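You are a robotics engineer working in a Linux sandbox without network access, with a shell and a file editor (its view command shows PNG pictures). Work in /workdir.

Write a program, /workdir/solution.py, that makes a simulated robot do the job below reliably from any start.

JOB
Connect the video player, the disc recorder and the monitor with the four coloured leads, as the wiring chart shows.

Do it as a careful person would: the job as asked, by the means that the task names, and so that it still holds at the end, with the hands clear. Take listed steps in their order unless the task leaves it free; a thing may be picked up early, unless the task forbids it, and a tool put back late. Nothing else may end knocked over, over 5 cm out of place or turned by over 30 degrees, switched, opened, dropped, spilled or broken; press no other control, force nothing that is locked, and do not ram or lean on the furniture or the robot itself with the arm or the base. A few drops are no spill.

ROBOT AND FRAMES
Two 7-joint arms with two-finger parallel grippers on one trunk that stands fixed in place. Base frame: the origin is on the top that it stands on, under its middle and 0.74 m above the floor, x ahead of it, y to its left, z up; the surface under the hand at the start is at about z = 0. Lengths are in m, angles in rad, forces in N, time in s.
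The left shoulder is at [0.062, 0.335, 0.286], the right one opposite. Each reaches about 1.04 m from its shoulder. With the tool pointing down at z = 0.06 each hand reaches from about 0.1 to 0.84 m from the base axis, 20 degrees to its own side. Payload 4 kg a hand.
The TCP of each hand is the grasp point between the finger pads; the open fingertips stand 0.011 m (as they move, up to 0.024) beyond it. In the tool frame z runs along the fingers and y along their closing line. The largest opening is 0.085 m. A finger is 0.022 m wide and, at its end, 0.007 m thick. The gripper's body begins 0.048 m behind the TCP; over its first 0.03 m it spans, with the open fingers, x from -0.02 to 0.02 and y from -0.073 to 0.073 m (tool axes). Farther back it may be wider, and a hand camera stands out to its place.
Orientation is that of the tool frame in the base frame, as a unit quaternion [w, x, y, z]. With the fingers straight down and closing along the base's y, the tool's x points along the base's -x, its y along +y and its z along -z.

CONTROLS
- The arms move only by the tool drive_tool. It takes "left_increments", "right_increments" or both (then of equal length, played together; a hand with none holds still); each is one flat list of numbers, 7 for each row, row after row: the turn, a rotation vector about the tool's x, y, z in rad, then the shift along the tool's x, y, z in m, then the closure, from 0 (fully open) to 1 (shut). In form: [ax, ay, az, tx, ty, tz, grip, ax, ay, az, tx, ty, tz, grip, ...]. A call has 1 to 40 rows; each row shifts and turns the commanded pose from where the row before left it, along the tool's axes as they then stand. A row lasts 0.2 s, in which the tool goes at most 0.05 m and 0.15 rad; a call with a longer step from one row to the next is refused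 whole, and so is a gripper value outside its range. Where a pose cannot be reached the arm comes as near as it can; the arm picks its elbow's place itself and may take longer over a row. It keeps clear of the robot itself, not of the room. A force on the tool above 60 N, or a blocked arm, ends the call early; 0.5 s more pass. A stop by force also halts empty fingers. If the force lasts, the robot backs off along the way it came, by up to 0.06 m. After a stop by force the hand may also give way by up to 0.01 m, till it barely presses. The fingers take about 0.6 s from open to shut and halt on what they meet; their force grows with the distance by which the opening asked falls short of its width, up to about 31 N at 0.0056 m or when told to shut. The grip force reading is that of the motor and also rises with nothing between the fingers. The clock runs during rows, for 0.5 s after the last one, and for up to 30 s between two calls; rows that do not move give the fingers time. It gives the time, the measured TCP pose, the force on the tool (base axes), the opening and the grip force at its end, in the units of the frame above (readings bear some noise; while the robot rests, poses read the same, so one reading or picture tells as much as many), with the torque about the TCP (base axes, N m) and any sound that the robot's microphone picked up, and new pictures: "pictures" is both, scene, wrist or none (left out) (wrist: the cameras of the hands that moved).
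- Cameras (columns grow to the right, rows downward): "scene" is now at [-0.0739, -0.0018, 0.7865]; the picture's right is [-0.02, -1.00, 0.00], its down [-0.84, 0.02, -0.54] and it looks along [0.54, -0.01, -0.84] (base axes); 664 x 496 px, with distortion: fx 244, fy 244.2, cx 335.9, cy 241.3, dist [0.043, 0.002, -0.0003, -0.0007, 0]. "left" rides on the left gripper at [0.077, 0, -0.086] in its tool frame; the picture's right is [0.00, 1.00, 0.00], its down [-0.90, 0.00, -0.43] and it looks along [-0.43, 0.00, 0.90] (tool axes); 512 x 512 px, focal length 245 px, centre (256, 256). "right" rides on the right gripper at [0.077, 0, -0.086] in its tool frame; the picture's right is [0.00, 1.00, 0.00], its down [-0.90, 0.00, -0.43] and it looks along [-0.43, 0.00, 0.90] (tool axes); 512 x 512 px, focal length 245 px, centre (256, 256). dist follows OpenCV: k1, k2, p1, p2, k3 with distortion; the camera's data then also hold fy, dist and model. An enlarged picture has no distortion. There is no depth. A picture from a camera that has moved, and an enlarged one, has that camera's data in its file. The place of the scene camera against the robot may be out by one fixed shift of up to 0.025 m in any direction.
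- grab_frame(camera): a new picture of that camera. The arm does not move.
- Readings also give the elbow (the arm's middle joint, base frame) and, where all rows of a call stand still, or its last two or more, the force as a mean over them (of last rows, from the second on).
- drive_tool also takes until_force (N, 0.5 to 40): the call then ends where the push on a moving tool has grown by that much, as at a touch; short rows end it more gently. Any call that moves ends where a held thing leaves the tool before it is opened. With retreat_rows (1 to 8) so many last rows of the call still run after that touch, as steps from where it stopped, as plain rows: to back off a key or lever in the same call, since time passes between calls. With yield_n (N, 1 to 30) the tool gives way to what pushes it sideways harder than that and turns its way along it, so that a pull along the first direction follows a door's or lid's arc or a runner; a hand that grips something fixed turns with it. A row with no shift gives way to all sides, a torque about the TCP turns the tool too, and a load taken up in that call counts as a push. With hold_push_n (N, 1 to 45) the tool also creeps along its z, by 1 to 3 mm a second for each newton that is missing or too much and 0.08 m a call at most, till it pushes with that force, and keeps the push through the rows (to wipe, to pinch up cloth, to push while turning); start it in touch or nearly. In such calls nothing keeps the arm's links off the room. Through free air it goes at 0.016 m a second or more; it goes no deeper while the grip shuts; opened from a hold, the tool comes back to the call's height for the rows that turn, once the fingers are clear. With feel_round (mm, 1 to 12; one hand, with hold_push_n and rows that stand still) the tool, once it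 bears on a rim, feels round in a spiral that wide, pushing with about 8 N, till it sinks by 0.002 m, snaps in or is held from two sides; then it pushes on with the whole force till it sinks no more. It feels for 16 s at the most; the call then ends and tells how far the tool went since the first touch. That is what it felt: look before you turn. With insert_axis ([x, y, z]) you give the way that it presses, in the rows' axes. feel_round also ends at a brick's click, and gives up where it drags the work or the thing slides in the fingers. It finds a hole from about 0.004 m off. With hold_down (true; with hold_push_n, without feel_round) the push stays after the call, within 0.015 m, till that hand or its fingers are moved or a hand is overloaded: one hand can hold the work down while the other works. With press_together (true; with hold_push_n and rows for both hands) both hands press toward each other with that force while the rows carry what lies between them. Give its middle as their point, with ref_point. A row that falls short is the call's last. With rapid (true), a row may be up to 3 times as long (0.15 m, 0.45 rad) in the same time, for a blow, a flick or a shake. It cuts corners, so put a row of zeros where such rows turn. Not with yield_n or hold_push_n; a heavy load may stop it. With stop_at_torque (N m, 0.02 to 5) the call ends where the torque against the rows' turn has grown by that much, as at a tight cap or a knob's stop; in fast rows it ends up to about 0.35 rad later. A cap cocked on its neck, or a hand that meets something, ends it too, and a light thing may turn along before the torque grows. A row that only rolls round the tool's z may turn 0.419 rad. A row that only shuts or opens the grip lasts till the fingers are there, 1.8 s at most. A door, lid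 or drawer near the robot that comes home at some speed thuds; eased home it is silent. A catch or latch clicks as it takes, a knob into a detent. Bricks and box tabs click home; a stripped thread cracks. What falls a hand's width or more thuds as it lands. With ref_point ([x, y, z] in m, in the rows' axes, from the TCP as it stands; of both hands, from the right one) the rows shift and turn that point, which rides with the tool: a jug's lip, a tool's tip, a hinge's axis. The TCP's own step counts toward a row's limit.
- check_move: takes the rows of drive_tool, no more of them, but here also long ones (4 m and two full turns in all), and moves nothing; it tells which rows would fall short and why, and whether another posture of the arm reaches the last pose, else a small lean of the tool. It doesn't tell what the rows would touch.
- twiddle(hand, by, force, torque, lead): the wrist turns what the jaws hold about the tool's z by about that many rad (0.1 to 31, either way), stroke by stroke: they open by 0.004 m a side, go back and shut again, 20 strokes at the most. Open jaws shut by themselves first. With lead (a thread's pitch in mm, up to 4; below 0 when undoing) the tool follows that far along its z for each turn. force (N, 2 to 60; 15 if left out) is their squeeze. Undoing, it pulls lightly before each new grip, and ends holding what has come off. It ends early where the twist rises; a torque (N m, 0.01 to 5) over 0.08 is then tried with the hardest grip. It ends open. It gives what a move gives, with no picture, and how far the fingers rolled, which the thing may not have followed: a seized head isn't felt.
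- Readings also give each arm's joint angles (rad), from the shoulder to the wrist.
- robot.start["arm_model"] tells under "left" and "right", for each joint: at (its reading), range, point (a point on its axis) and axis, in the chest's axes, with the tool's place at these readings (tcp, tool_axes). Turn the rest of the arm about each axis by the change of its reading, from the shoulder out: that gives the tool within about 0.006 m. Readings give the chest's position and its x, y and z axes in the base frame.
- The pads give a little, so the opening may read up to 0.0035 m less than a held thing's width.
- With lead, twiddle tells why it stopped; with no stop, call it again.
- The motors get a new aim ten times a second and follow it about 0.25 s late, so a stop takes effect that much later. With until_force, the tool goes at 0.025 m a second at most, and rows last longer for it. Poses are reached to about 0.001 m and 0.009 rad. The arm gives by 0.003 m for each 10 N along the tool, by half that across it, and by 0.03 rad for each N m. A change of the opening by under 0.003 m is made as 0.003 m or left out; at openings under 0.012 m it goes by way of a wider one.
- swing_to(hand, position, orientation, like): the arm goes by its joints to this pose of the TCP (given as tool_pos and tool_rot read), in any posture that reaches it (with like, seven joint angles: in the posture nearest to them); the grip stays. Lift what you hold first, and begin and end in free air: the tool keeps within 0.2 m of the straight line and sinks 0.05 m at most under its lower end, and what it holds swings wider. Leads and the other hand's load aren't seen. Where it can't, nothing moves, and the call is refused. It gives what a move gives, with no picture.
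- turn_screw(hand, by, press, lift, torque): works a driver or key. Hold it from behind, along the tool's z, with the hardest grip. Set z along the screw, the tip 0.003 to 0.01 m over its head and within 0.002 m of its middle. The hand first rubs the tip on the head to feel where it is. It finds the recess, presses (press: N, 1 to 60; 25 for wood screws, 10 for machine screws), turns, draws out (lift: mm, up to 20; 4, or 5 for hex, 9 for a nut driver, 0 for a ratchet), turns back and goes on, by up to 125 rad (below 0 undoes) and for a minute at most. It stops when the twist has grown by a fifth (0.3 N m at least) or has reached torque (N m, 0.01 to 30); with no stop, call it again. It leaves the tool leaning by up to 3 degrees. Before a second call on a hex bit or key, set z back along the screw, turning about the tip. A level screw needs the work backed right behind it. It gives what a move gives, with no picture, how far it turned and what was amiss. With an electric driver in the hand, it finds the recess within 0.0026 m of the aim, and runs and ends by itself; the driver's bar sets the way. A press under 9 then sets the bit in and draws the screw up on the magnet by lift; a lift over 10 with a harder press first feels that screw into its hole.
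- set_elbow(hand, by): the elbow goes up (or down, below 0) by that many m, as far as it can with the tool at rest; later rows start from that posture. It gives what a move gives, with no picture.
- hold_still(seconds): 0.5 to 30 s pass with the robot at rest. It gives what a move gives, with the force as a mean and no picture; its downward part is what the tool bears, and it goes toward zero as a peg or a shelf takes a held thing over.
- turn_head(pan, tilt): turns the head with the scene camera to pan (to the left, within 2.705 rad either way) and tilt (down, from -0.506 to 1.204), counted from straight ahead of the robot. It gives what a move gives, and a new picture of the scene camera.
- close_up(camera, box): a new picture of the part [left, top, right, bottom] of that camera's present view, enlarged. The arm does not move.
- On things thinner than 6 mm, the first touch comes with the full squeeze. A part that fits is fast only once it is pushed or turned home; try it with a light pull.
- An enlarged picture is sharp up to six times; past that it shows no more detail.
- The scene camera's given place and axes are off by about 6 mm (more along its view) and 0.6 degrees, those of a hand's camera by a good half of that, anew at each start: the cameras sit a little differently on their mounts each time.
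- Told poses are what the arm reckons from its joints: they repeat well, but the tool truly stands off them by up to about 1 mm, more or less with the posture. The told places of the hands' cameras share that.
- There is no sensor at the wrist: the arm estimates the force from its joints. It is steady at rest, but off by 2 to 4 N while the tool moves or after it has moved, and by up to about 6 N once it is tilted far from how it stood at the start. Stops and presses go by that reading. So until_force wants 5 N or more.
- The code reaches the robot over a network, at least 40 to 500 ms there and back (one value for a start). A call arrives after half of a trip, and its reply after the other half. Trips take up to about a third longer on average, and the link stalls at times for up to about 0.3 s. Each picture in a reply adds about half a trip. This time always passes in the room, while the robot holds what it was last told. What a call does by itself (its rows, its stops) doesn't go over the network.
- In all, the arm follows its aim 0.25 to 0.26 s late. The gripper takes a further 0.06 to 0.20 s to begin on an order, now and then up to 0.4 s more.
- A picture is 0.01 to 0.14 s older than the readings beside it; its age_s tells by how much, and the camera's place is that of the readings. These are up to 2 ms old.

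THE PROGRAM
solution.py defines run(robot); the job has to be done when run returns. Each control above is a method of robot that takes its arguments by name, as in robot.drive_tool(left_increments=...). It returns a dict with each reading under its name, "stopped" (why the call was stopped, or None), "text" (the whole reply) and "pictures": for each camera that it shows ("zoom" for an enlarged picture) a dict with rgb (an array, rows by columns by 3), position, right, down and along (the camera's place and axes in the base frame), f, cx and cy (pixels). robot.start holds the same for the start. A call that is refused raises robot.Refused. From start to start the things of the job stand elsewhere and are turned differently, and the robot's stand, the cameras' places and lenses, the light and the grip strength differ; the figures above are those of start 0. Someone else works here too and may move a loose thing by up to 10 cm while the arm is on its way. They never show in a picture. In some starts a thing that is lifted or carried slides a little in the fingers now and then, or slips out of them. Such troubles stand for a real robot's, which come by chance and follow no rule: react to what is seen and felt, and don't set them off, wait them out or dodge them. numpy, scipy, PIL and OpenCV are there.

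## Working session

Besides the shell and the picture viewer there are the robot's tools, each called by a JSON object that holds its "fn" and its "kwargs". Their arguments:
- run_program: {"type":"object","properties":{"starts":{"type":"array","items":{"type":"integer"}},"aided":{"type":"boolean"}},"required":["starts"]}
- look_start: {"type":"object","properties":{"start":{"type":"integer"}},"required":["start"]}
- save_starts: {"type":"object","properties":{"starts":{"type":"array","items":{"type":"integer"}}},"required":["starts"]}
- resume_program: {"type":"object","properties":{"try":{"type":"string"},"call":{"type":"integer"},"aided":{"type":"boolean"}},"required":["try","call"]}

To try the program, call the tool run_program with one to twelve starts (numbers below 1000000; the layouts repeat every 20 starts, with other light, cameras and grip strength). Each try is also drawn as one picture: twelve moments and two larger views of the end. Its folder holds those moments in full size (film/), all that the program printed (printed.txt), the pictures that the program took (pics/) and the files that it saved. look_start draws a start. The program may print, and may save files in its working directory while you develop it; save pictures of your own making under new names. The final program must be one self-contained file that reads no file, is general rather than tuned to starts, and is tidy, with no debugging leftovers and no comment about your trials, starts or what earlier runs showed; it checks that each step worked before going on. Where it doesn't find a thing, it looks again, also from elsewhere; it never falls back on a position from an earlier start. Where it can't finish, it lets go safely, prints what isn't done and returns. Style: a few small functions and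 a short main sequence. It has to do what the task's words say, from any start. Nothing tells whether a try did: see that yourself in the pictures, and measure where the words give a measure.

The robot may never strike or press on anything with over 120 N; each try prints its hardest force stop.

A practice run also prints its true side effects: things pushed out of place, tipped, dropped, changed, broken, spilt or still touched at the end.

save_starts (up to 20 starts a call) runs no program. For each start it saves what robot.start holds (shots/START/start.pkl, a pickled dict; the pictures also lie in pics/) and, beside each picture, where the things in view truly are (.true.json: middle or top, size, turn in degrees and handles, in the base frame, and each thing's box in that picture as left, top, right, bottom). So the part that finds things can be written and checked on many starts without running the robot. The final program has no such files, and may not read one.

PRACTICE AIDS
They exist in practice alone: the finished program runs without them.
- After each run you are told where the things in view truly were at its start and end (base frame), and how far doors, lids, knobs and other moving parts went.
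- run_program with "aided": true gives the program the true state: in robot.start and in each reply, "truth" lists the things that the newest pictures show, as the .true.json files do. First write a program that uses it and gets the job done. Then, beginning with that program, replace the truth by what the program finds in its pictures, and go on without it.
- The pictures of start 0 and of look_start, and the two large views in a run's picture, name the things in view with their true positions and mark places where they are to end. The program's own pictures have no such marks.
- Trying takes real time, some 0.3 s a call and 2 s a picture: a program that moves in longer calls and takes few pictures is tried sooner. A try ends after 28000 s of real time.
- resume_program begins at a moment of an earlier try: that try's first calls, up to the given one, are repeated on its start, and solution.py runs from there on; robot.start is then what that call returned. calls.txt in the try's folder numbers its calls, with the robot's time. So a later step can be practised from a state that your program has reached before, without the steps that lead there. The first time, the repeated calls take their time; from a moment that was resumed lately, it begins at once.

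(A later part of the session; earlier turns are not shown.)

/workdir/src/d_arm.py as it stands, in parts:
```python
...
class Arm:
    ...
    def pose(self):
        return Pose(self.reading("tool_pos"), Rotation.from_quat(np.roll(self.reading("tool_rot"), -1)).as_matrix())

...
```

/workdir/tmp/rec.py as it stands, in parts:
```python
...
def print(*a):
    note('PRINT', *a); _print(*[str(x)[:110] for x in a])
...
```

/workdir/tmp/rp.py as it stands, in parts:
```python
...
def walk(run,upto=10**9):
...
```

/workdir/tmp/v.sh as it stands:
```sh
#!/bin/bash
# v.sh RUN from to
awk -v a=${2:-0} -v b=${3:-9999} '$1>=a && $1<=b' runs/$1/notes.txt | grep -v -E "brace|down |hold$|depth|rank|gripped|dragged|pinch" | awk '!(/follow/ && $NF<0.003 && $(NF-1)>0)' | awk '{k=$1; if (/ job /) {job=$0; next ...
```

View /workdir/tmp/o.png

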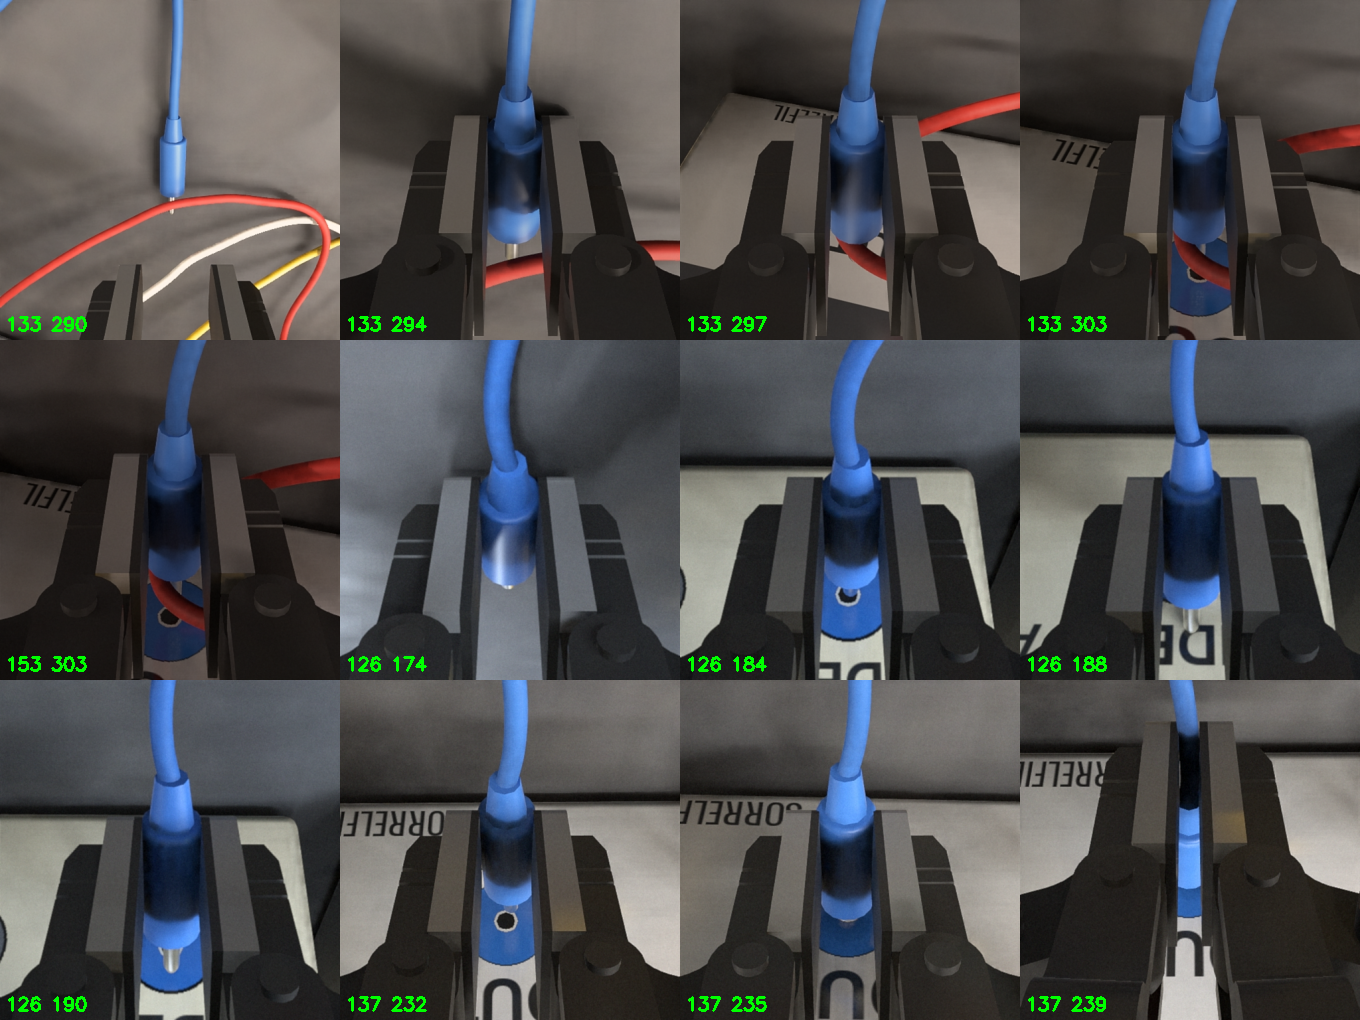

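```bash
cd /workdir && python - <<'E'
import glob,re
tot=0
for f in sorted(glob.glob('runs/02[789]*/notes.txt')+glob.glob('runs/03*/notes.txt')):
    if any(k in f for k in ('027_start20','027_start29','027_start30')): continue
    seq=[];cur=None
    for l in open(f):
        w=l.split()
        if ' hover ' in l: cur=[l.split()[0]]; seq.append(cur)
        elif cur is not None and ' push ' in l: cur.append('S' if 'snap' in l else 'n')
        elif cur is not None and ' depth ' in l: cur.append('(%.1f)'%(1000*float(w[-1])))
    for c in seq:
        if len(c)>1:
            tot+=1
            if c[1]!='S': print(f[5:-10],*c)
print(tot)
E
cat > tmp/e18.py <<'E'
exec(open('tmp/rp.py').read())
np.set_printoptions(precision=2)
for b,name,kw,r in walk('030_start137',248):
    if name=='note' and kw['args'][0]=='job': j=kw['args']; fresh=True; likes=[]
    if name=='swing_to' and kw['hand']=='right' and b.n<223 and b.n>200: q1=np.array(kw['like']); print(b.n,b.arms[1].pose.p)
arm=b.arms[1]; print(j, {n:d.filled for n,d in b.devices.items()})
E
python tmp/e18.py; tmp/v.sh 030_start137 205 236
```

```text
028_start31 154 n (3.6) n n
028_start38 79 n (-13.2)
028_start40 231 n (-0.1) n S
028_start49 180 n (8.3) n n
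028_start53 286 n (-6.7) n n
028_start53 443 n (-3.7)
029_start41 255 n (-1.9) S
030_start126 170 n (-11.4)
030_start137 217 n (0.6) n n
364
212 [ 0.25 -0.27  0.34]
215 [ 0.51 -0.08  0.36]
216 [0.21 0.12 0.11]
['job', 'blue', 'recorder', 'right', np.float64(-0.6998329607086861), 0.45, 0.0, array([0.21, 0.13]), np.float64(108.8619810748564), np.float64(1.0)] {'monitor': {'blue'}, 'recorder': {'red', 'white', 'yellow'}, 'player': {'red', 'white', 'yellow'}}
 205 t=412.3 push snap [0.0147 -0.0010 0.0005] [-13 0.730 2.610]
 214 t=426.0 job blue recorder right -0.700 0.450 0.0000 [0.208 0.129] 109 1.000
 217 t=436.9 hover [0.209 0.129] 110 0.0348
 223 t=443.3    [refused] swing_to it found no way there; nothing moved
 232 t=462.4 standoff 0.499 [0.0000 -0.0000 0.0000]
 234 t=469.0 push None [0.0093 0.0005 -0.0002] [-14 0.210 2.100]
```

```bash
cd /workdir && ls && wc -l src/*.py && cat build.sh && cat src/a_head.py src/b_vision.py src/c_leads.py
```

```text
build.sh
pics
runs
shots
solution.py
src
start0
tmp
  144 src/a_head.py
  162 src/b_vision.py
  154 src/c_leads.py
  117 src/d_arm.py
   93 src/e_plan.py
  183 src/f_bench.py
  209 src/g_choose.py
  273 src/h_work.py
 1335 total
#!/bin/bash
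# build.sh [final]: the logging build, or the clean one (every line with a note is left out)
cd /workdir
if [ "$1" = final ]; then
  python - <<'P'
import glob,re
parts=[''.join(l for l in open(f) if 'note(' not in l).strip('\n') for f in sorted(glob.glob('src/[a-z]_*.py'))]
open('solution.py','w').write('\n\n\n'.join(parts)+'\n')
P
else cat src/[a-z]_*.py tmp/rec.py > solution.py; fi
python -m pyflakes solution.py 2>/dev/null; python -c "import solution"
"""Connect the video player, the disc recorder and the monitor with the four coloured leads.

The hand cameras find the sockets and the plugs. For each plug, one hand picks it up and pushes it
home until it clicks, while the other hand holds the device down.
"""
from collections import Counter, namedtuple
from itertools import islice, product

import cv2
import numpy as np
from scipy.ndimage import map_coordinates
from scipy.optimize import least_squares, minimize
from scipy.spatial.distance import cdist
from scipy.spatial.transform import Rotation

# The wiring chart: each lead joins the two sockets of its own colour.
CHART = {"yellow": ("player", "recorder"), "white": ("player", "recorder"),
         "red": ("player", "recorder"), "blue": ("recorder", "monitor")}
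# Each device's depth, width and height, and how far its sockets lie left of the middle of its front.
DEVICES = {"player": ((0.22, 0.36, 0.099), {"yellow": -0.04, "white": -0.09, "red": -0.14}),
           "recorder": ((0.22, 0.27, 0.109), {"yellow": 0.105, "white": 0.055, "red": 0.005, "blue": -0.06}),
           "monitor": ((0.22, 0.21, 0.234), {"blue": 0.07, "grey": 0.02})}
SOCKET_Z, SOCKET_RADIUS = 0.042, 0.011
# A plug, measured along its axis from the middle of its body: end of the boot, body, tip of the pin.
BOOT_END, HALF_BODY, PIN_TIP, PLUG_RADIUS = -0.025, 0.015, 0.027, 0.006
LEAD_LENGTH = 0.40
# The sockets, in the order that is preferred when several plugs are equally easy to take.
ORDER = [("red", "player"), ("white", "player"), ("yellow", "player"), ("yellow", "recorder"),
         ("white", "recorder"), ("red", "recorder"), ("blue", "monitor"), ("blue", "recorder")]
MOST_TRIES = 15

SIDES = {"left": 1, "right": -1}
UP, STILL = np.array([0.0, 0.0, 1.0]), np.zeros((10, 6))
FINGERTIP, OPENING, HOVER, STANDOFF = 0.0238, 0.022, 0.08, 0.008
# A hand's camera and its line of sight, in the tool frame.
CAMERA, CAMERA_AIM = np.array([0.077, 0.0, -0.086]), np.array([-0.43, 0.0, 0.90])
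# Places of the left hand's camera (x, y, z) with the hand's heading, tilt and roll; mirrored for the right.
LOOKOUTS = [(0.17, 0.26, 0.42, 0.2, 0.1, -0.1), (0.14, 0.17, 0.34, 0.5, 0.35, -0.1), (0.27, 0.24, 0.42, 1.3, 0.0, 0.0)]
OUT_OF_THE_WAY = (0.20, 0.52, 0.52, 0.9, 0.0, 0.0)
# Balls round the nearly shut hand, its wrist and its camera: x, y, z and radius in the tool frame.
HAND = np.array([(0, side * y, z, radius) for side in (-1, 1)
                 for y, z, radius in ((0.010, 0.012, 0.012), (0.020, -0.022, 0.016), (0.043, -0.058, 0.020))]
                + [(0, 0, z, 0.045) for z in np.linspace(-0.11, -0.31, 5)]
                + [(x, side * y, z, radius) for side in (-1, 1)
                   for x, y, z, radius in ((0.06, 0.025, -0.155, 0.03), (-0.045, 0.01, -0.107, 0.024))]
                + [(0.082, 0, -0.1, 0.025)])
# Balls round the robot's mast and the feet of its arms, in the base frame.
TRUNK = np.array([(0, 0, z, 0.08 if z < 0.15 else 0.04) for z in np.arange(0, 0.8, 0.05)]
                 + [(0.06, side * 0.33, z, 0.052) for side in (-1, 1) for z in np.linspace(0, 0.28, 7)])


class Setback(Exception):
    """A step did not work; the hands are cleared and the table is looked over again."""


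# ---------------------------------------------------------------- geometry

class Pose(namedtuple("Pose", "p R")):
    """A place and its axes (columns). A plug's pose has the middle of its body and x along its pin."""

    def __matmul__(self, other):
        return Pose(self.p + self.R @ other.p, self.R @ other.R)

    def __add__(self, shift):
        return Pose(self.p + shift, self.R)

    @property
    def inverse(self):
        return Pose(-self.p @ self.R, self.R.T)

    @property
    def heading(self):
        return np.arctan2(self.R[1, 0], self.R[0, 0])


def tool_axes(heading, tilt, roll=0.0):
    """Fingers down with the camera behind them; `tilt` leans the wrist back and `roll` to the right."""
    return Rotation.from_euler("ZXY", [heading, roll, -tilt]).as_matrix() @ np.diag([-1.0, 1.0, -1.0])


def fingertips_at(point, axes):
    return Pose(point - FINGERTIP * axes[:, 2], axes)


def level(heading):
    """The level unit vector of a heading."""
    return np.stack([np.cos(heading), np.sin(heading), np.zeros_like(heading)], -1)


def turn(vector):
    return Rotation.from_rotvec(vector).as_matrix()


def wrap(angle):
    return (angle + np.pi) % (2 * np.pi) - np.pi


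def unit(vector):
    return vector / np.linalg.norm(vector)


def ramp(value, low, high):
    return np.clip((value - low) / (high - low), 0, 1)


def grid(first, second):
    return np.stack(np.meshgrid(first, second, indexing="ij"), -1)


class Device:
    """A device on the table; `place` is the middle of its front (x, y) and the heading into its sockets."""

    def __init__(self, name, place):
        self.name, self.place = name, np.array(place, float)
        self.size, self.sockets = np.array(DEVICES[name][0]), DEVICES[name][1]
        self.filled = set()

    @property
    def axes(self):
        return turn(self.place[2] * UP)

    def point(self, local):
        return np.asarray(local) @ self.axes.T + [*self.place[:2], 0]

    def socket(self, colour):
        return self.point([0, self.sockets[colour], SOCKET_Z])

    def seat(self, colour, roll=0.0):
        """The pose of a plug that is home in a socket."""
        return Pose(self.socket(colour), self.axes) @ Pose(np.array([-HALF_BODY, 0, 0]), turn([roll, 0, 0]))

    def boxes(self):
        """Middles and half sizes, in the device's axes, of its case, what stands behind it, and its plugs."""
        case = (self.size / 2 * [1, 0, 1], self.size / 2)
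        behind = ([self.size[0] + 0.25, 0, 0.3], [0.25, self.size[1] / 2 + 0.1, 0.3])
        plugs = [([-0.022, self.sockets[colour], SOCKET_Z], [0.022, 0.007, 0.007]) for colour in self.filled]
        return np.array([case, behind] + plugs)

    def distance(self, points):
        local = (points - [*self.place[:2], 0]) @ self.axes
        outside = [np.abs(local - middle) - half for middle, half in self.boxes()]
        return np.min([np.linalg.norm(np.maximum(d, 0), axis=-1) + np.minimum(d.max(-1), 0) for d in outside], 0)


# ---------------------------------------------------------------- pictures

class View:
    """A hand camera's picture; `mount` is the camera's shift and turn from its told place, `white` its top level."""

    def __init__(self, picture, hand, mount, white):
        self.hand, self.mount = hand, mount
        self.told = Pose(np.array(picture["position"]), np.array([picture[k] for k in ("right", "down", "along")]).T)
        self.f, self.centre = picture["f"], np.array([picture["cx"], picture["cy"]]) - 0.5
        rgb = picture["rgb"].astype(np.float32) * float(255 / white)
        coarse = cv2.resize(rgb, (64, 64), interpolation=cv2.INTER_AREA).reshape(-1, 3) + 10
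        cast = np.median(coarse / coarse.mean(1, keepdims=True), 0)
        self.rgb = np.minimum(rgb * cast.max() / cast, 255)

    @property
    def camera(self):
        return Pose(self.told.p + self.told.R @ self.mount[:3], self.told.R @ turn(self.mount[3:]))

    def project(self, points):
        place, axes = self.camera
        local = (points - place) @ axes
        return local[..., :2] / np.maximum(local[..., 2:], 1e-3) * self.f + self.centre

    def on_level(self, pixel, z):
        """Where the ray through a pixel meets a level plane."""
        place, axes = self.camera
        ray = axes @ [*(pixel - self.centre), self.f]
        return place + ray * (z - place[2]) / min(ray[2], -1e-6)

    def resample(self, image, points):
        pixels = self.project(points).astype(np.float32)
        return cv2.remap(image, pixels[..., 0], pixels[..., 1], cv2.INTER_LINEAR)

    def shows(self, points):
        pixels = self.project(points)
        return np.all((pixels > 2) & (pixels < np.array(self.rgb.shape[1::-1]) - 3), -1)


def tint(rgb, colour):
    """How strongly each pixel has a lead's colour; for white, its brightness."""
    r, g, b = np.moveaxis(rgb, -1, 0)
    if colour in ("white", "grey"):
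        return rgb.min(-1) / 255
    excess = {"yellow": np.minimum(r, g) - b, "red": r - g - np.abs(g - b), "blue": b - r}[colour]
    return excess / (rgb.max(-1) + 20)


def coloured_discs(view, colour):
    """Places, at socket height, of the separate patches of a colour that are about as big as a socket."""
    count, labels = cv2.connectedComponents((tint(view.rgb, colour) > 0.2).astype(np.uint8))
    places = []
    for label in range(1, count):
        pixels = np.argwhere(labels == label)[:, ::-1]
        place = view.on_level(pixels.mean(0), SOCKET_Z)
        length = np.ptp(pixels, axis=0).max() / view.f * ((place - view.camera.p) @ view.camera.R[:, 2])
        if len(pixels) >= 8 and 0.011 < length < 0.034 and 0.2 < place[0] < 0.65:
            places.append(place)
    return places


def spot_socket(view, device, colour, reach, rim=True):
    """The pixel of a socket's hole within `reach` of where it is expected, and how clearly it shows.

    Without `rim` only the middle of the coloured disc is used, as seen between the closed fingers.
    """
    step, margin = 0.00025, 0.014
    steps = np.arange(-int((reach + margin) / step), int((reach + margin) / step) + 1) * step
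    face = device.socket(colour) + grid(steps, steps) @ device.axes.T[1:]
    patch = view.resample(view.rgb, face)
    edge = int(margin / step)
    radius = np.linalg.norm(grid(*[np.arange(-edge, edge + 1) * step] * 2), axis=-1)

    def ring(image, inner, outer):
        kernel = ((radius >= inner) & (radius <= outer)).astype(np.float32)
        return cv2.filter2D(image, -1, kernel / kernel.sum())[edge:-edge, edge:-edge]

    band = (0.0034, SOCKET_RADIUS - 0.001 if rim else 0.005)
    disc = ring(patch, *band)
    spread = np.sqrt(np.maximum(ring(patch ** 2, *band) - disc ** 2, 0).sum(-1))
    score = (disc - ring(patch, 0, 0.0018)).max(-1) - 2 * spread
    if rim:
        score += np.linalg.norm(disc - ring(patch, SOCKET_RADIUS + 0.0005, SOCKET_RADIUS + 0.0025), axis=-1)
    if colour not in ("white", "grey"):
        score -= 200 * (tint(disc, colour) < 0.15)
    best = np.unravel_index(np.argmax(cv2.GaussianBlur(score, (0, 0), 1)), score.shape)
    inside = all(0 < index < len(score) - 1 for index in best)
    place = face[best[0] + edge, best[1] + edge]
    return view.project(place), score[best] / (disc[best].max() + 20) * inside * view.shows(place)


def plug_shows(view, device, colour):
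    """How clearly a plug stands out of its socket in a picture, from 0 to about 0.5; None if that is out of sight."""
    seat = device.seat(colour)
    along = np.linspace(-0.028, -0.010, 6) if colour == "white" else np.linspace(-0.024, 0.002, 8)
    points = seat.p + grid(along, np.linspace(-0.016, 0.016, 17)) @ seat.R.T[:2]
    if not view.shows(points).all() or view.project(points)[..., 1].max() > 270:
        return None
    shade = tint(view.resample(view.rgb, points), colour)
    middle = shade[:, 5:-5].max(1)
    if colour == "white":
        return np.median(1 - np.maximum(shade[:, :4].min(1), shade[:, -4:].min(1)) / (middle + 0.01))
    return np.sort(middle)[1]


def guess_devices(view):
    """Rough places of the devices whose socket colours show in a picture."""
    discs = {colour: coloured_discs(view, colour) for colour in ("yellow", "red", "blue")}
    guesses = []
    for yellow, red in product(discs["yellow"], discs["red"]):
        if abs(np.linalg.norm(yellow - red) - 0.10) < 0.012 and yellow[1] - red[1] > 0.06:
            heading = np.arctan2(red[0] - yellow[0], yellow[1] - red[1])
            guesses += [(name, "red", red, heading) for name in ("player", "recorder")]
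    guesses += [("monitor", "blue", blue, h) for blue in discs["blue"] for h in np.arange(-0.8, 0.5, 0.03)]
    best = {}
    for name, colour, socket, heading in guesses:
        device = Device(name, [*(socket - DEVICES[name][1][colour] * level(heading + np.pi / 2))[:2], heading])
        score = likeness(view, device)
        if score > best.get(name, (0.0,))[0]:
            best[name] = (score, device)
    return best


def likeness(view, device):
    """How well a picture agrees with a device at this place; below zero where it does not."""
    def seen(across, heights):
        points = device.point(np.insert(grid(across, heights), 0, 0, -1))
        return view.resample(view.rgb, points)[view.shows(points)]

    offsets = list(device.sockets.values())
    panel = seen(np.linspace(min(offsets) - 0.02, max(offsets) + 0.02, 20), [0.016, 0.024])
    around = {c: seen(y + np.array([-0.006, 0.006]), [SOCKET_Z]) for c, y in device.sockets.items()}
    if len(panel) < 30 or not all(len(pixels) for pixels in around.values()):
        return -1.0
    bright, table = np.median(panel.mean(-1)), np.median(view.rgb[:200])
    if device.name == "monitor":
        grey, screen = around["grey"].mean(), seen(np.linspace(-0.075, 0.075, 16), [0.10, 0.14, 0.18])
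        if len(screen) < 10 or np.median(tint(panel, "yellow")) < 0.04 or np.median(screen) > 0.6 * bright:
            return -1.0
        between = seen(device.sockets["grey"] + np.array([-0.016, 0.016]), [SOCKET_Z]).mean()
        return (between - grey - panel.mean(-1).std()) / bright
    if device.name == "recorder":
        return min(bright / table - 0.8, tint(around["blue"], "blue").mean() - 0.1)
    return min(0.9 - bright / table, tint(around["white"], "white").mean() - bright / 255 - 0.1)


def fit_devices(devices, sightings, mounts=()):
    """Move the devices, and the camera mounts if given, to agree with (view, device, colour, pixel) sightings."""
    parts = [device.place for device in devices] + list(mounts)
    start = np.concatenate(parts)
    leeway = np.concatenate([[0.05, 0.05, 0.05]] * len(devices) + [[0.005] * 3 + [0.008] * 3] * len(mounts))

    def misfit(x):
        for part, values in zip(parts, np.split(start + x * leeway, np.cumsum([len(p) for p in parts]))):
            part[:] = values
        errors = [(view.project(device.socket(colour)) - pixel) / (0.0016 * view.f)
                  for view, device, colour, pixel in sightings]
        return np.concatenate(errors + [x])

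    errors = misfit(least_squares(misfit, np.zeros(len(start)), loss="soft_l1").x)
    return np.median(np.abs(errors[:2 * len(sightings)]))


def hidden_pixels(view, devices, balls):
    """The pixels that show a device, the robot or the camera's own fingers rather than the table."""
    hidden = np.zeros(view.rgb.shape[:2], np.uint8)
    hidden[max(0, int(view.centre[1] + 0.08 * view.f)):] = 1
    cube = np.array(list(product(np.linspace(-1, 1, 6), repeat=3)))
    sphere = cube / np.linalg.norm(cube, axis=1, keepdims=True)
    solids = [device.point(middle + cube * (half + 0.003))
              for device in devices.values() for middle, half in device.boxes()]
    for points in solids + [ball[:3] + (ball[3] + 0.012) * sphere for ball in balls]:
        ahead = points[(points - view.camera.p) @ view.camera.R[:, 2] > 0.02]
        if len(ahead):
            cv2.fillConvexPoly(hidden, cv2.convexHull(view.project(ahead).astype(np.int32)), 1)
    return hidden


def lead_shares(rgb, seen, step):
    """How much each cell of a plan of the table shows of each lead, from 0 to 1."""
    wide, narrow = (int(size / step) | 1 for size in (0.05, 0.007))
    window = cv2.getStructuringElement(cv2.MORPH_ELLIPSE, (narrow, narrow))
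    rgb = np.where(seen[..., None], rgb, np.median(rgb[seen], 0) if seen.any() else 0)
    table = cv2.medianBlur(rgb.astype(np.uint8), wide).astype(np.float32)
    scale, glare = rgb.max(-1) + 20, rgb.min(-1) > np.maximum(205, table.min(-1) + 15)
    shares = {}
    for colour in ("yellow", "red", "blue"):
        excess = tint(rgb, colour) * scale
        share = ramp(excess / np.maximum(cv2.dilate(excess, window), 0.35 * scale), 0.25, 0.6)
        # Glare on a lead would pass for white, so it is given to the colour beside and around it.
        share = np.maximum(share, glare * ramp(cv2.dilate(share, window), 0.5, 0.9) * (colour == "yellow"))
        shares[colour] = cv2.morphologyEx(share, cv2.MORPH_CLOSE, window)
    rise = np.maximum((rgb - table).min(-1), 0) * ramp(np.max(list(shares.values()), 0), 0.7, 0.3)
    least = np.clip(255 - table.min(-1), 25, 15 + 0.6 * table.min(-1))
    shares["white"] = ramp(rise / np.maximum(cv2.dilate(rise, window), least), 0.2, 0.75)
    return shares


class LeadMap:
    """A plan of part of the table with the leads on it, drawn from (view, hidden pixels) pairs."""

    # A plug has its colour on both flanks of its body, on its boot and on the lead behind it, but none beside
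    # or before it. Each row: weight, places along and across the plug, and how those across are combined.
    PATTERN = [(1.0, np.linspace(-0.013, 0.013, 6), [-0.0042, 0.0042], np.min),
               (0.3, [-0.021, -0.025], [0.0], np.max),
               (0.2, [-0.036], np.linspace(-0.009, 0.009, 7), np.max),
               (-0.6, np.linspace(-0.024, 0.015, 6), [-0.011, 0.011], np.max),
               (-0.4, [0.02], [-0.0045, 0.0045], np.max),
               (-0.4, [0.033], np.linspace(-0.012, 0.012, 7), np.max)]

    def __init__(self, views, middle, half_size, step):
        self.corner, self.step = np.subtract(middle[:2], half_size), step
        cells = self.corner + grid(*[np.arange(0, 2 * half, step) for half in half_size])
        points = np.insert(cells, 2, PLUG_RADIUS, -1)
        nearest = np.full(cells.shape[:2], np.inf)
        self.leads = {colour: np.zeros(cells.shape[:2], np.float32) for colour in CHART}
        for view, hidden in views:
            seen = view.shows(points) & (view.resample(hidden, points) == 0)
            distance = np.where(seen, np.linalg.norm(points - view.camera.p, axis=-1), np.inf)
            better, nearest = distance < nearest, np.minimum(distance, nearest)
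            for colour, share in lead_shares(view.resample(view.rgb, points), seen, step).items():
                self.leads[colour][better] = share[better]
        self.unseen = np.isinf(nearest)
        self.points = {colour: cells[share > 0.7] for colour, share in self.leads.items()}

    def plugs(self, colour):
        """Scores and poses of what looks like a loose plug of a colour, the likeliest first."""
        covered = np.max([self.leads[other] for other in CHART if other != colour] + [self.unseen], 0)
        cells = np.argwhere(cv2.GaussianBlur(self.leads[colour], (0, 0), 0.003 / self.step) > 0.68)
        turns = turn(np.arange(0, 2 * np.pi, 0.1)[:, None] * UP)
        score, found = 0, []
        for weight, along, across, combine in self.PATTERN:
            image = np.minimum(self.leads[colour] + (0.5 if weight > 0 else 0.25) * covered, 1)
            offsets = grid(along, across) @ turns[:, None, :2, :2].swapaxes(2, 3) / self.step
            places = np.moveaxis(cells[:, None, None, None] + offsets, -1, 0)
            samples = map_coordinates(image, places, order=1, mode="nearest")
            score = score + weight * combine(samples, -1).mean(-1)
        while len(cells) and score.max() > 0.85:
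            cell, heading = np.unravel_index(np.argmax(score), score.shape)
            place = np.append(self.corner + cells[cell] * self.step, PLUG_RADIUS)
            found.append((score.max(), Pose(place, turns[heading])))
            score[np.linalg.norm(cells - cells[cell], axis=1) * self.step < 0.04] = 0
        return found

    def around(self, colour, place, heading):
        """The points of a lead, along and across a heading from a place."""
        return ((self.points[colour] - place[:2]) @ turn(heading * UP)[:2, :2]).T

    def astride(self, colour, place, heading):
        """The place and opening at which the fingers stand on both sides of a lead, or None."""
        along, across = self.around(colour, place, heading)
        between = (np.abs(along) < 0.013) & (np.abs(across) < 0.035)
        if not between.any() or np.ptp(along[between]) < 0.018 or np.ptp(across[between]) > 0.038:
            return None
        aside = (across[between].max() + across[between].min()) / 2
        return place + aside * level(heading + np.pi / 2), np.ptp(across[between]) + 0.008

    def finger_room(self, colour, place, heading, opening=OPENING, glare=0.0):
        """The gap from the open fingertips astride a lead, and from all between them, to the other leads."""
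        room = 0.05
        for other in set(CHART) - {colour}:
            along, across = np.abs(self.around(other, place, heading))
            gap = np.maximum(along - 0.011, across - opening / 2 - 0.007)
            room = gap[across >= glare * (other == "white")].min(initial=room)
        return room

    def plug_room(self, colour, plug):
        """The fingers' room at a plug; white on its body is only glare, unless it runs on beyond the pin."""
        along, across = self.around("white", plug.p, plug.heading)
        runs_on = np.any((np.abs(along - PIN_TIP - 0.01) < 0.005) & (np.abs(across) < 0.02))
        return self.finger_room(colour, plug.p, plug.heading, glare=0.0 if runs_on else PLUG_RADIUS)


def outline(view, plug):
    """Pixels on the edges of a plug that is seen from behind, and the edges' normals."""
    towards = (view.camera.p - plug.p) @ plug.R * [0, 1, 1]
    top = unit(towards)
    side = np.cross([1, 0, 0], top)

    def ring(along, radius, angles):
        return [along, 0, 0] + radius * (np.outer(np.sin(angles), side) + np.outer(np.cos(angles), top))

    def flank(start, end, first, last, sign):
        return np.linspace([start, 0, 0] + sign * first * side, [end, 0, 0] + sign * last * side, 6)

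    edges = [ring(HALF_BODY, PLUG_RADIUS, np.linspace(-1.1, 1.1, 12)),
             ring(-0.0132, PLUG_RADIUS, np.linspace(1.5, 2.3, 4)),
             ring(-0.0132, PLUG_RADIUS, -np.linspace(1.5, 2.3, 4))]
    edges += [flank(-0.011, 0.013, PLUG_RADIUS, PLUG_RADIUS, sign) for sign in (-1, 1)]
    edges += [flank(-0.0235, -0.019, 0.0033, 0.0039, sign) for sign in (-1, 1)]
    pixels = [view.project(plug.p + edge @ plug.R.T) for edge in edges]
    tangents = np.vstack([np.gradient(edge, axis=0) for edge in pixels])
    normals = tangents[:, ::-1] * [1, -1] / np.linalg.norm(tangents, axis=1, keepdims=True)
    return np.vstack(pixels), normals


def fit_plug(view, plug):
    """Shift and turn a lying plug a little, until its outline lies on edges in the picture."""
    scale = view.f / np.linalg.norm(plug.p - view.camera.p)
    image = cv2.GaussianBlur(np.log(view.rgb + 20), (0, 0), 0.0003 * scale)

    def varied(x):
        return plug @ Pose(x * [0.003, 0.0012, 0], turn(0.1 * x[2] * UP))

    def mismatch(x):
        pixels, normals = outline(view, varied(x))
        sides = np.array([pixels + sign * 0.0005 * scale * normals for sign in (-1, 1)], np.float32)
        inside, outside = cv2.remap(image, sides[..., 0], sides[..., 1], cv2.INTER_LINEAR)
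        return 0.01 * x @ x - np.tanh(np.abs(inside - outside).max(-1) / 0.5).mean()

    starts = sorted(map(np.array, product(np.linspace(-1.5, 1.5, 7), repeat=3)), key=mismatch)[:4]
    simplex = 0.3 * np.eye(4, 3, -1)
    fits = [minimize(mismatch, x, method="Nelder-Mead", options={"initial_simplex": x + simplex, "xatol": 0.02})
            for x in starts]
    return varied(min(fits, key=lambda fit: fit.fun).x)
```

```bash
cd /workdir && cat src/d_arm.py src/e_plan.py
```

```text
# ---------------------------------------------------------------- arms

class Arm:
    """One arm: its geometry, its readings and its plain moves."""

    def __init__(self, robot, name, readings, heard):
        self.robot, self.name, self.side, self.readings, self.heard = robot, name, SIDES[name], readings, heard
        self.mount, self.white, self.opening, self.busy = np.zeros(6), 190, OPENING, False
        model = robot.start["arm_model"][name]
        chest, axes = np.array(robot.start["chest position"]), np.array(robot.start["chest axes"])
        self.modelled, (self.low, self.high) = np.array(model["at"]), np.array(model["range"]).T
        self.pivots = model["point"] @ axes + chest
        self.hinges = np.array([unit(hinge) for hinge in model["axis"] @ axes])
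        self.tool = Pose(model["tcp"] @ axes + chest, (model["tool_axes"] @ axes).T)
        self.seeds = np.random.default_rng(0).uniform(self.low, self.high, (160, 7))

    def reading(self, name):
        return np.array(self.readings[f"{self.name}_{name}"])

    @property
    def joints(self):
        return self.reading("joint angles")

    @property
    def pose(self):
        return Pose(self.reading("tool_pos"), Rotation.from_quat(np.roll(self.reading("tool_rot"), -1)).as_matrix())

    def forward(self, postures):
        """Tool poses, joint pivots and joint axes of an array of postures."""
        axes, shift, pivots, hinges = np.tile(np.eye(3), (len(postures), 1, 1)), 0, [], []
        for pivot, hinge, angles in zip(self.pivots, self.hinges, (postures - self.modelled).T):
            pivots.append(axes @ pivot + shift)
            hinges.append(axes @ hinge)
            axes = axes @ turn(angles[:, None] * hinge)
            shift = pivots[-1] - axes @ pivot
        return Pose(shift, axes) @ self.tool, np.stack(pivots, 1), np.stack(hinges, 1)

    def solve(self, pose, postures, steps):
        """Bend each of the postures towards a tool pose; also tells which of them get there."""
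        for _ in range(steps):
            tool, pivots, hinges = self.forward(postures)
            twist = Rotation.from_matrix(pose.R @ tool.R.transpose(0, 2, 1)).as_rotvec()
            error = np.hstack([pose.p - tool.p, 0.3 * twist])
            jacobian = np.concatenate([np.cross(hinges, tool.p[:, None] - pivots), 0.3 * hinges], 2)
            normal = jacobian.transpose(0, 2, 1) @ jacobian + 2e-4 * np.eye(6)
            change = (jacobian @ np.linalg.solve(normal, error[..., None]))[..., 0]
            change /= np.maximum(1, 2 * np.abs(change).max(1, keepdims=True))
            postures = np.clip(postures + change, self.low + 0.05, self.high - 0.05)
        return postures, np.linalg.norm(error, axis=1) < 1e-3

    def balls(self, postures):
        """Balls (x, y, z, radius) round the hand, the forearm and the upper arm in each posture."""
        tool, pivots, _ = self.forward(np.atleast_2d(postures))
        hand = tool.p[:, None] + HAND[:, :3] @ tool.R.transpose(0, 2, 1)
        links = [pivots[:, a] + share * (pivots[:, b] - pivots[:, a])
                 for a, b, last in ((3, 5, 0.75), (3, 1, 0.6)) for share in np.linspace(0, last, 4)]
        centres = np.concatenate([hand, np.stack(links, 1)], 1)
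        return np.insert(centres, 3, np.append(HAND[:, 3], [0.055] * len(links)), 2)

    def call(self, control, **arguments):
        try:
            reply = getattr(self.robot, control)(**arguments)
        except self.robot.Refused as refusal:
            raise Setback(f"{control} was refused: {refusal}")
        self.readings.update(reply)
        self.heard.update(sound for sound in ("snap", "pop") if sound in str(reply.get("heard")))
        return reply

    def drive(self, steps, **options):
        """Play rows of turns and shifts, with the fingers at their set opening."""
        rows = [float(value) for step in steps for value in (*step, 1 - self.opening / 0.085)]
        return self.call("drive_tool", **{f"{self.name}_increments": rows}, **options)

    def move(self, goal, step=0.025, **options):
        """Take the tool straight to a pose; tells whether it got there."""
        way = self.pose.inverse @ goal
        twist = Rotation.from_matrix(way.R).as_rotvec()
        count = int(min(40, 1 + max(np.linalg.norm(way.p) / step, np.linalg.norm(twist) / 0.12)))
        reply = self.drive([(*twist / count, *way.p @ turn(twist * row / count) / count) for row in range(count)],
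                           **options)
        return not reply["stopped"] and np.linalg.norm(self.pose.p - goal.p) < 0.006

    def grip(self, opening):
        self.opening = opening
        self.drive(np.zeros((1, 6)))

    def swing_once(self, goal, posture):
        """One swing by the joints; tells whether the robot accepted it."""
        try:
            reply = self.call("swing_to", hand=self.name, position=goal.p.tolist(), like=posture.tolist(),
                              orientation=np.roll(Rotation.from_matrix(goal.R).as_quat(), 1).tolist())
        except Setback:
            return False
        if reply["stopped"] or np.abs(self.joints - posture).max() > 0.3:
            raise Setback(f"the {self.name} arm did not get to the planned posture")
        return True

    def swing(self, posture, halvings=3):
        """Go to a posture; a way that bows out far or is refused is taken in halves, and at last in straight legs."""
        places, axes = self.forward(np.linspace(self.joints, posture, 9))[0]
        bow = np.linalg.norm(places - np.linspace(places[0], places[-1], 9), axis=1).max()
        sag = min(places[0, 2], places[-1, 2]) - places[:, 2].min()
        if bow < 0.13 and sag < 0.035 and self.swing_once(Pose(places[-1], axes[-1]), posture):
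            return
        if halvings:
            self.swing((self.joints + posture) / 2, halvings - 1)
            self.swing(posture, halvings - 1)
        elif not self.move(Pose(places[-1], axes[-1])):
            raise Setback(f"the {self.name} arm was stopped on its way")

    def look(self, box=None):
        reply = self.call("close_up", camera=self.name, box=box) if box else self.call("grab_frame", camera=self.name)
        picture = reply["pictures"]["zoom" if box else self.name]
        self.white = max(self.white, np.percentile(picture["rgb"], 99.9))
        return View(picture, self.name, self.mount, self.white)


# ---------------------------------------------------------------- planning

def gaps(balls, others):
    """The gap from each ball to the nearest of some other balls."""
    centres = balls[..., :3].reshape(-1, 3)
    return (cdist(centres, others[:, :3]) - others[:, 3]).min(1).reshape(balls.shape[:-1]) - balls[..., 3]


def clearances(balls, devices, others=None):
    """The smallest gap from each set of balls to each device, to the trunk and, less a margin, to another arm."""
    room = [device.distance(balls[..., :3]) - balls[..., 3] for device in devices.values()]
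    room.append(gaps(balls, TRUNK) - 0.01)
    if others is not None:
        room.append(gaps(balls, others) - 0.03)
    return np.min(room, -1)


def hand_room(pose, devices, opening=OPENING):
    centres = HAND[:, :3].copy()
    centres[:6, 1] += np.sign(centres[:6, 1]) * (opening - OPENING) / 2
    return clearances(np.insert(pose.p + centres @ pose.R.T, 3, HAND[:, 3], 1), devices).min()


def postures_for(arm, poses, devices, others=None):
    """Costs and postures (option, pose, joint) in which an arm can run through poses that lie close together."""
    chain, usable = [arm.seeds], True
    for pose in poses:
        postures, reached = arm.solve(pose, chain[-1], 30 if len(chain) == 1 else 8)
        usable &= reached & (len(chain) == 1 or np.abs(postures - chain[-1]).max(1) < 0.9)
        chain.append(postures)
    chain = np.stack(chain[1:], 1)[usable]
    if not len(chain):
        return np.zeros(0), chain
    balls = arm.balls(chain.reshape(-1, 7)).reshape(*chain.shape[:2], -1, 4)
    room = clearances(balls[:, :, 6:], devices, others).min((0, 2))
    slack = np.minimum(chain - arm.low, arm.high - chain).min(1) * [1, 1, 1, 2, 1, 1, 1]
    stretch = chain[..., 3].min(1)
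    elbow = balls[:, :, len(HAND), 2].min(1)
    cost = 6 * np.exp(-slack / 0.15).sum(1) + np.exp(-room / 0.015) + 3 * np.exp(-stretch / 0.3) - 4 * elbow
    usable = (room > 0.003) & (slack.min(1) > 0.12) & (elbow > 0.2)
    return cost[usable], chain[usable]


def travel(starts, goals):
    """The cost of the joints' way between each pair of postures."""
    return 0.4 * cdist(starts, goals, "chebyshev") + 0.25 * cdist(starts, goals)


def keeps_clear(balls, devices, others, anchor):
    """Which ways (way, moment, ball) keep clear of everything, fairly low, and within a held lead's length."""
    room = np.array([*clearances(balls, devices, others), (balls[..., 2] - balls[..., 3]).min(-1) - 0.03])
    # A way may run close to a thing only near an end that is itself as close to that thing.
    ramps = np.linspace(0, 0.1, balls.shape[1])
    needed = np.minimum(0.03, np.minimum(room[..., :1] + ramps, room[..., -1:] + ramps[::-1]))
    fingers = balls[:, :, 0, :3]
    clear = np.all(room >= needed - 0.005, 0) & (fingers[..., 2] < max(0.55, fingers[0, 0, 2] + 0.03))
    if anchor is not None:
        span = np.linalg.norm(fingers - anchor, axis=-1)
        clear &= (span < max(LEAD_LENGTH - 0.03, span[0, 0] + 0.01)) & (fingers[..., 2] < 0.22)
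    return clear.all(1)


def detours(arm, start, goal):
    """Ever bolder batches of postures to pass through: near the tool's straight way and near that of the joints."""
    random = np.random.default_rng(1)
    places, axes = arm.forward(np.array([start, goal]))[0]
    twist = Rotation.from_matrix(axes[1] @ axes[0].T).as_rotvec()
    for spread, shares in product((0.2, 0.45, 0.8), (np.array([[0.5]]), np.array([[0.2], [0.8]]))):
        vias = start + shares * (goal - start) + random.normal(0, spread, (120, 1, 7))
        aims = places[0] + shares * (places[1] - places[0]) + random.normal(0.05 * UP, spread / 5, (120, 1, 3))
        aims = Pose(aims.reshape(-1, 3), np.tile(turn(shares * twist) @ axes[0], (120, 1, 1)))
        guided = arm.solve(aims, vias.reshape(-1, 7), 8)[0].reshape(vias.shape)
        yield np.clip(np.vstack([guided, vias]), arm.low + 0.1, arm.high - 0.1)


def route(arm, start, goal, devices, others, anchor=None):
    """Postures to swing through on a short and clear way to a goal; None if there is no such way."""
    def clear_ones(vias, moments):
        knots = np.insert(vias, [0, vias.shape[1]], [start, goal], 1)
        ways = np.linspace(knots[:, :-1], knots[:, 1:], moments // (vias.shape[1] + 1), axis=2)
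        balls = arm.balls(ways.reshape(-1, 7)).reshape(len(vias), -1, *arm.balls(start).shape[1:])
        length = sum(np.linalg.norm(np.diff(way, axis=1), axis=-1).sum(1) for way in (balls[:, :, 0], 0.3 * knots))
        clear = keeps_clear(balls, devices, others, anchor)
        return vias[clear][np.argsort(length[clear])]

    if len(clear_ones(np.zeros((1, 0, 7)), 150)):
        return [goal]
    for vias in detours(arm, start, goal):
        likely = clear_ones(vias, 30)[:10]
        for best in clear_ones(likely, 150) if len(likely) else ():
            return [*best, goal]
    return None
```

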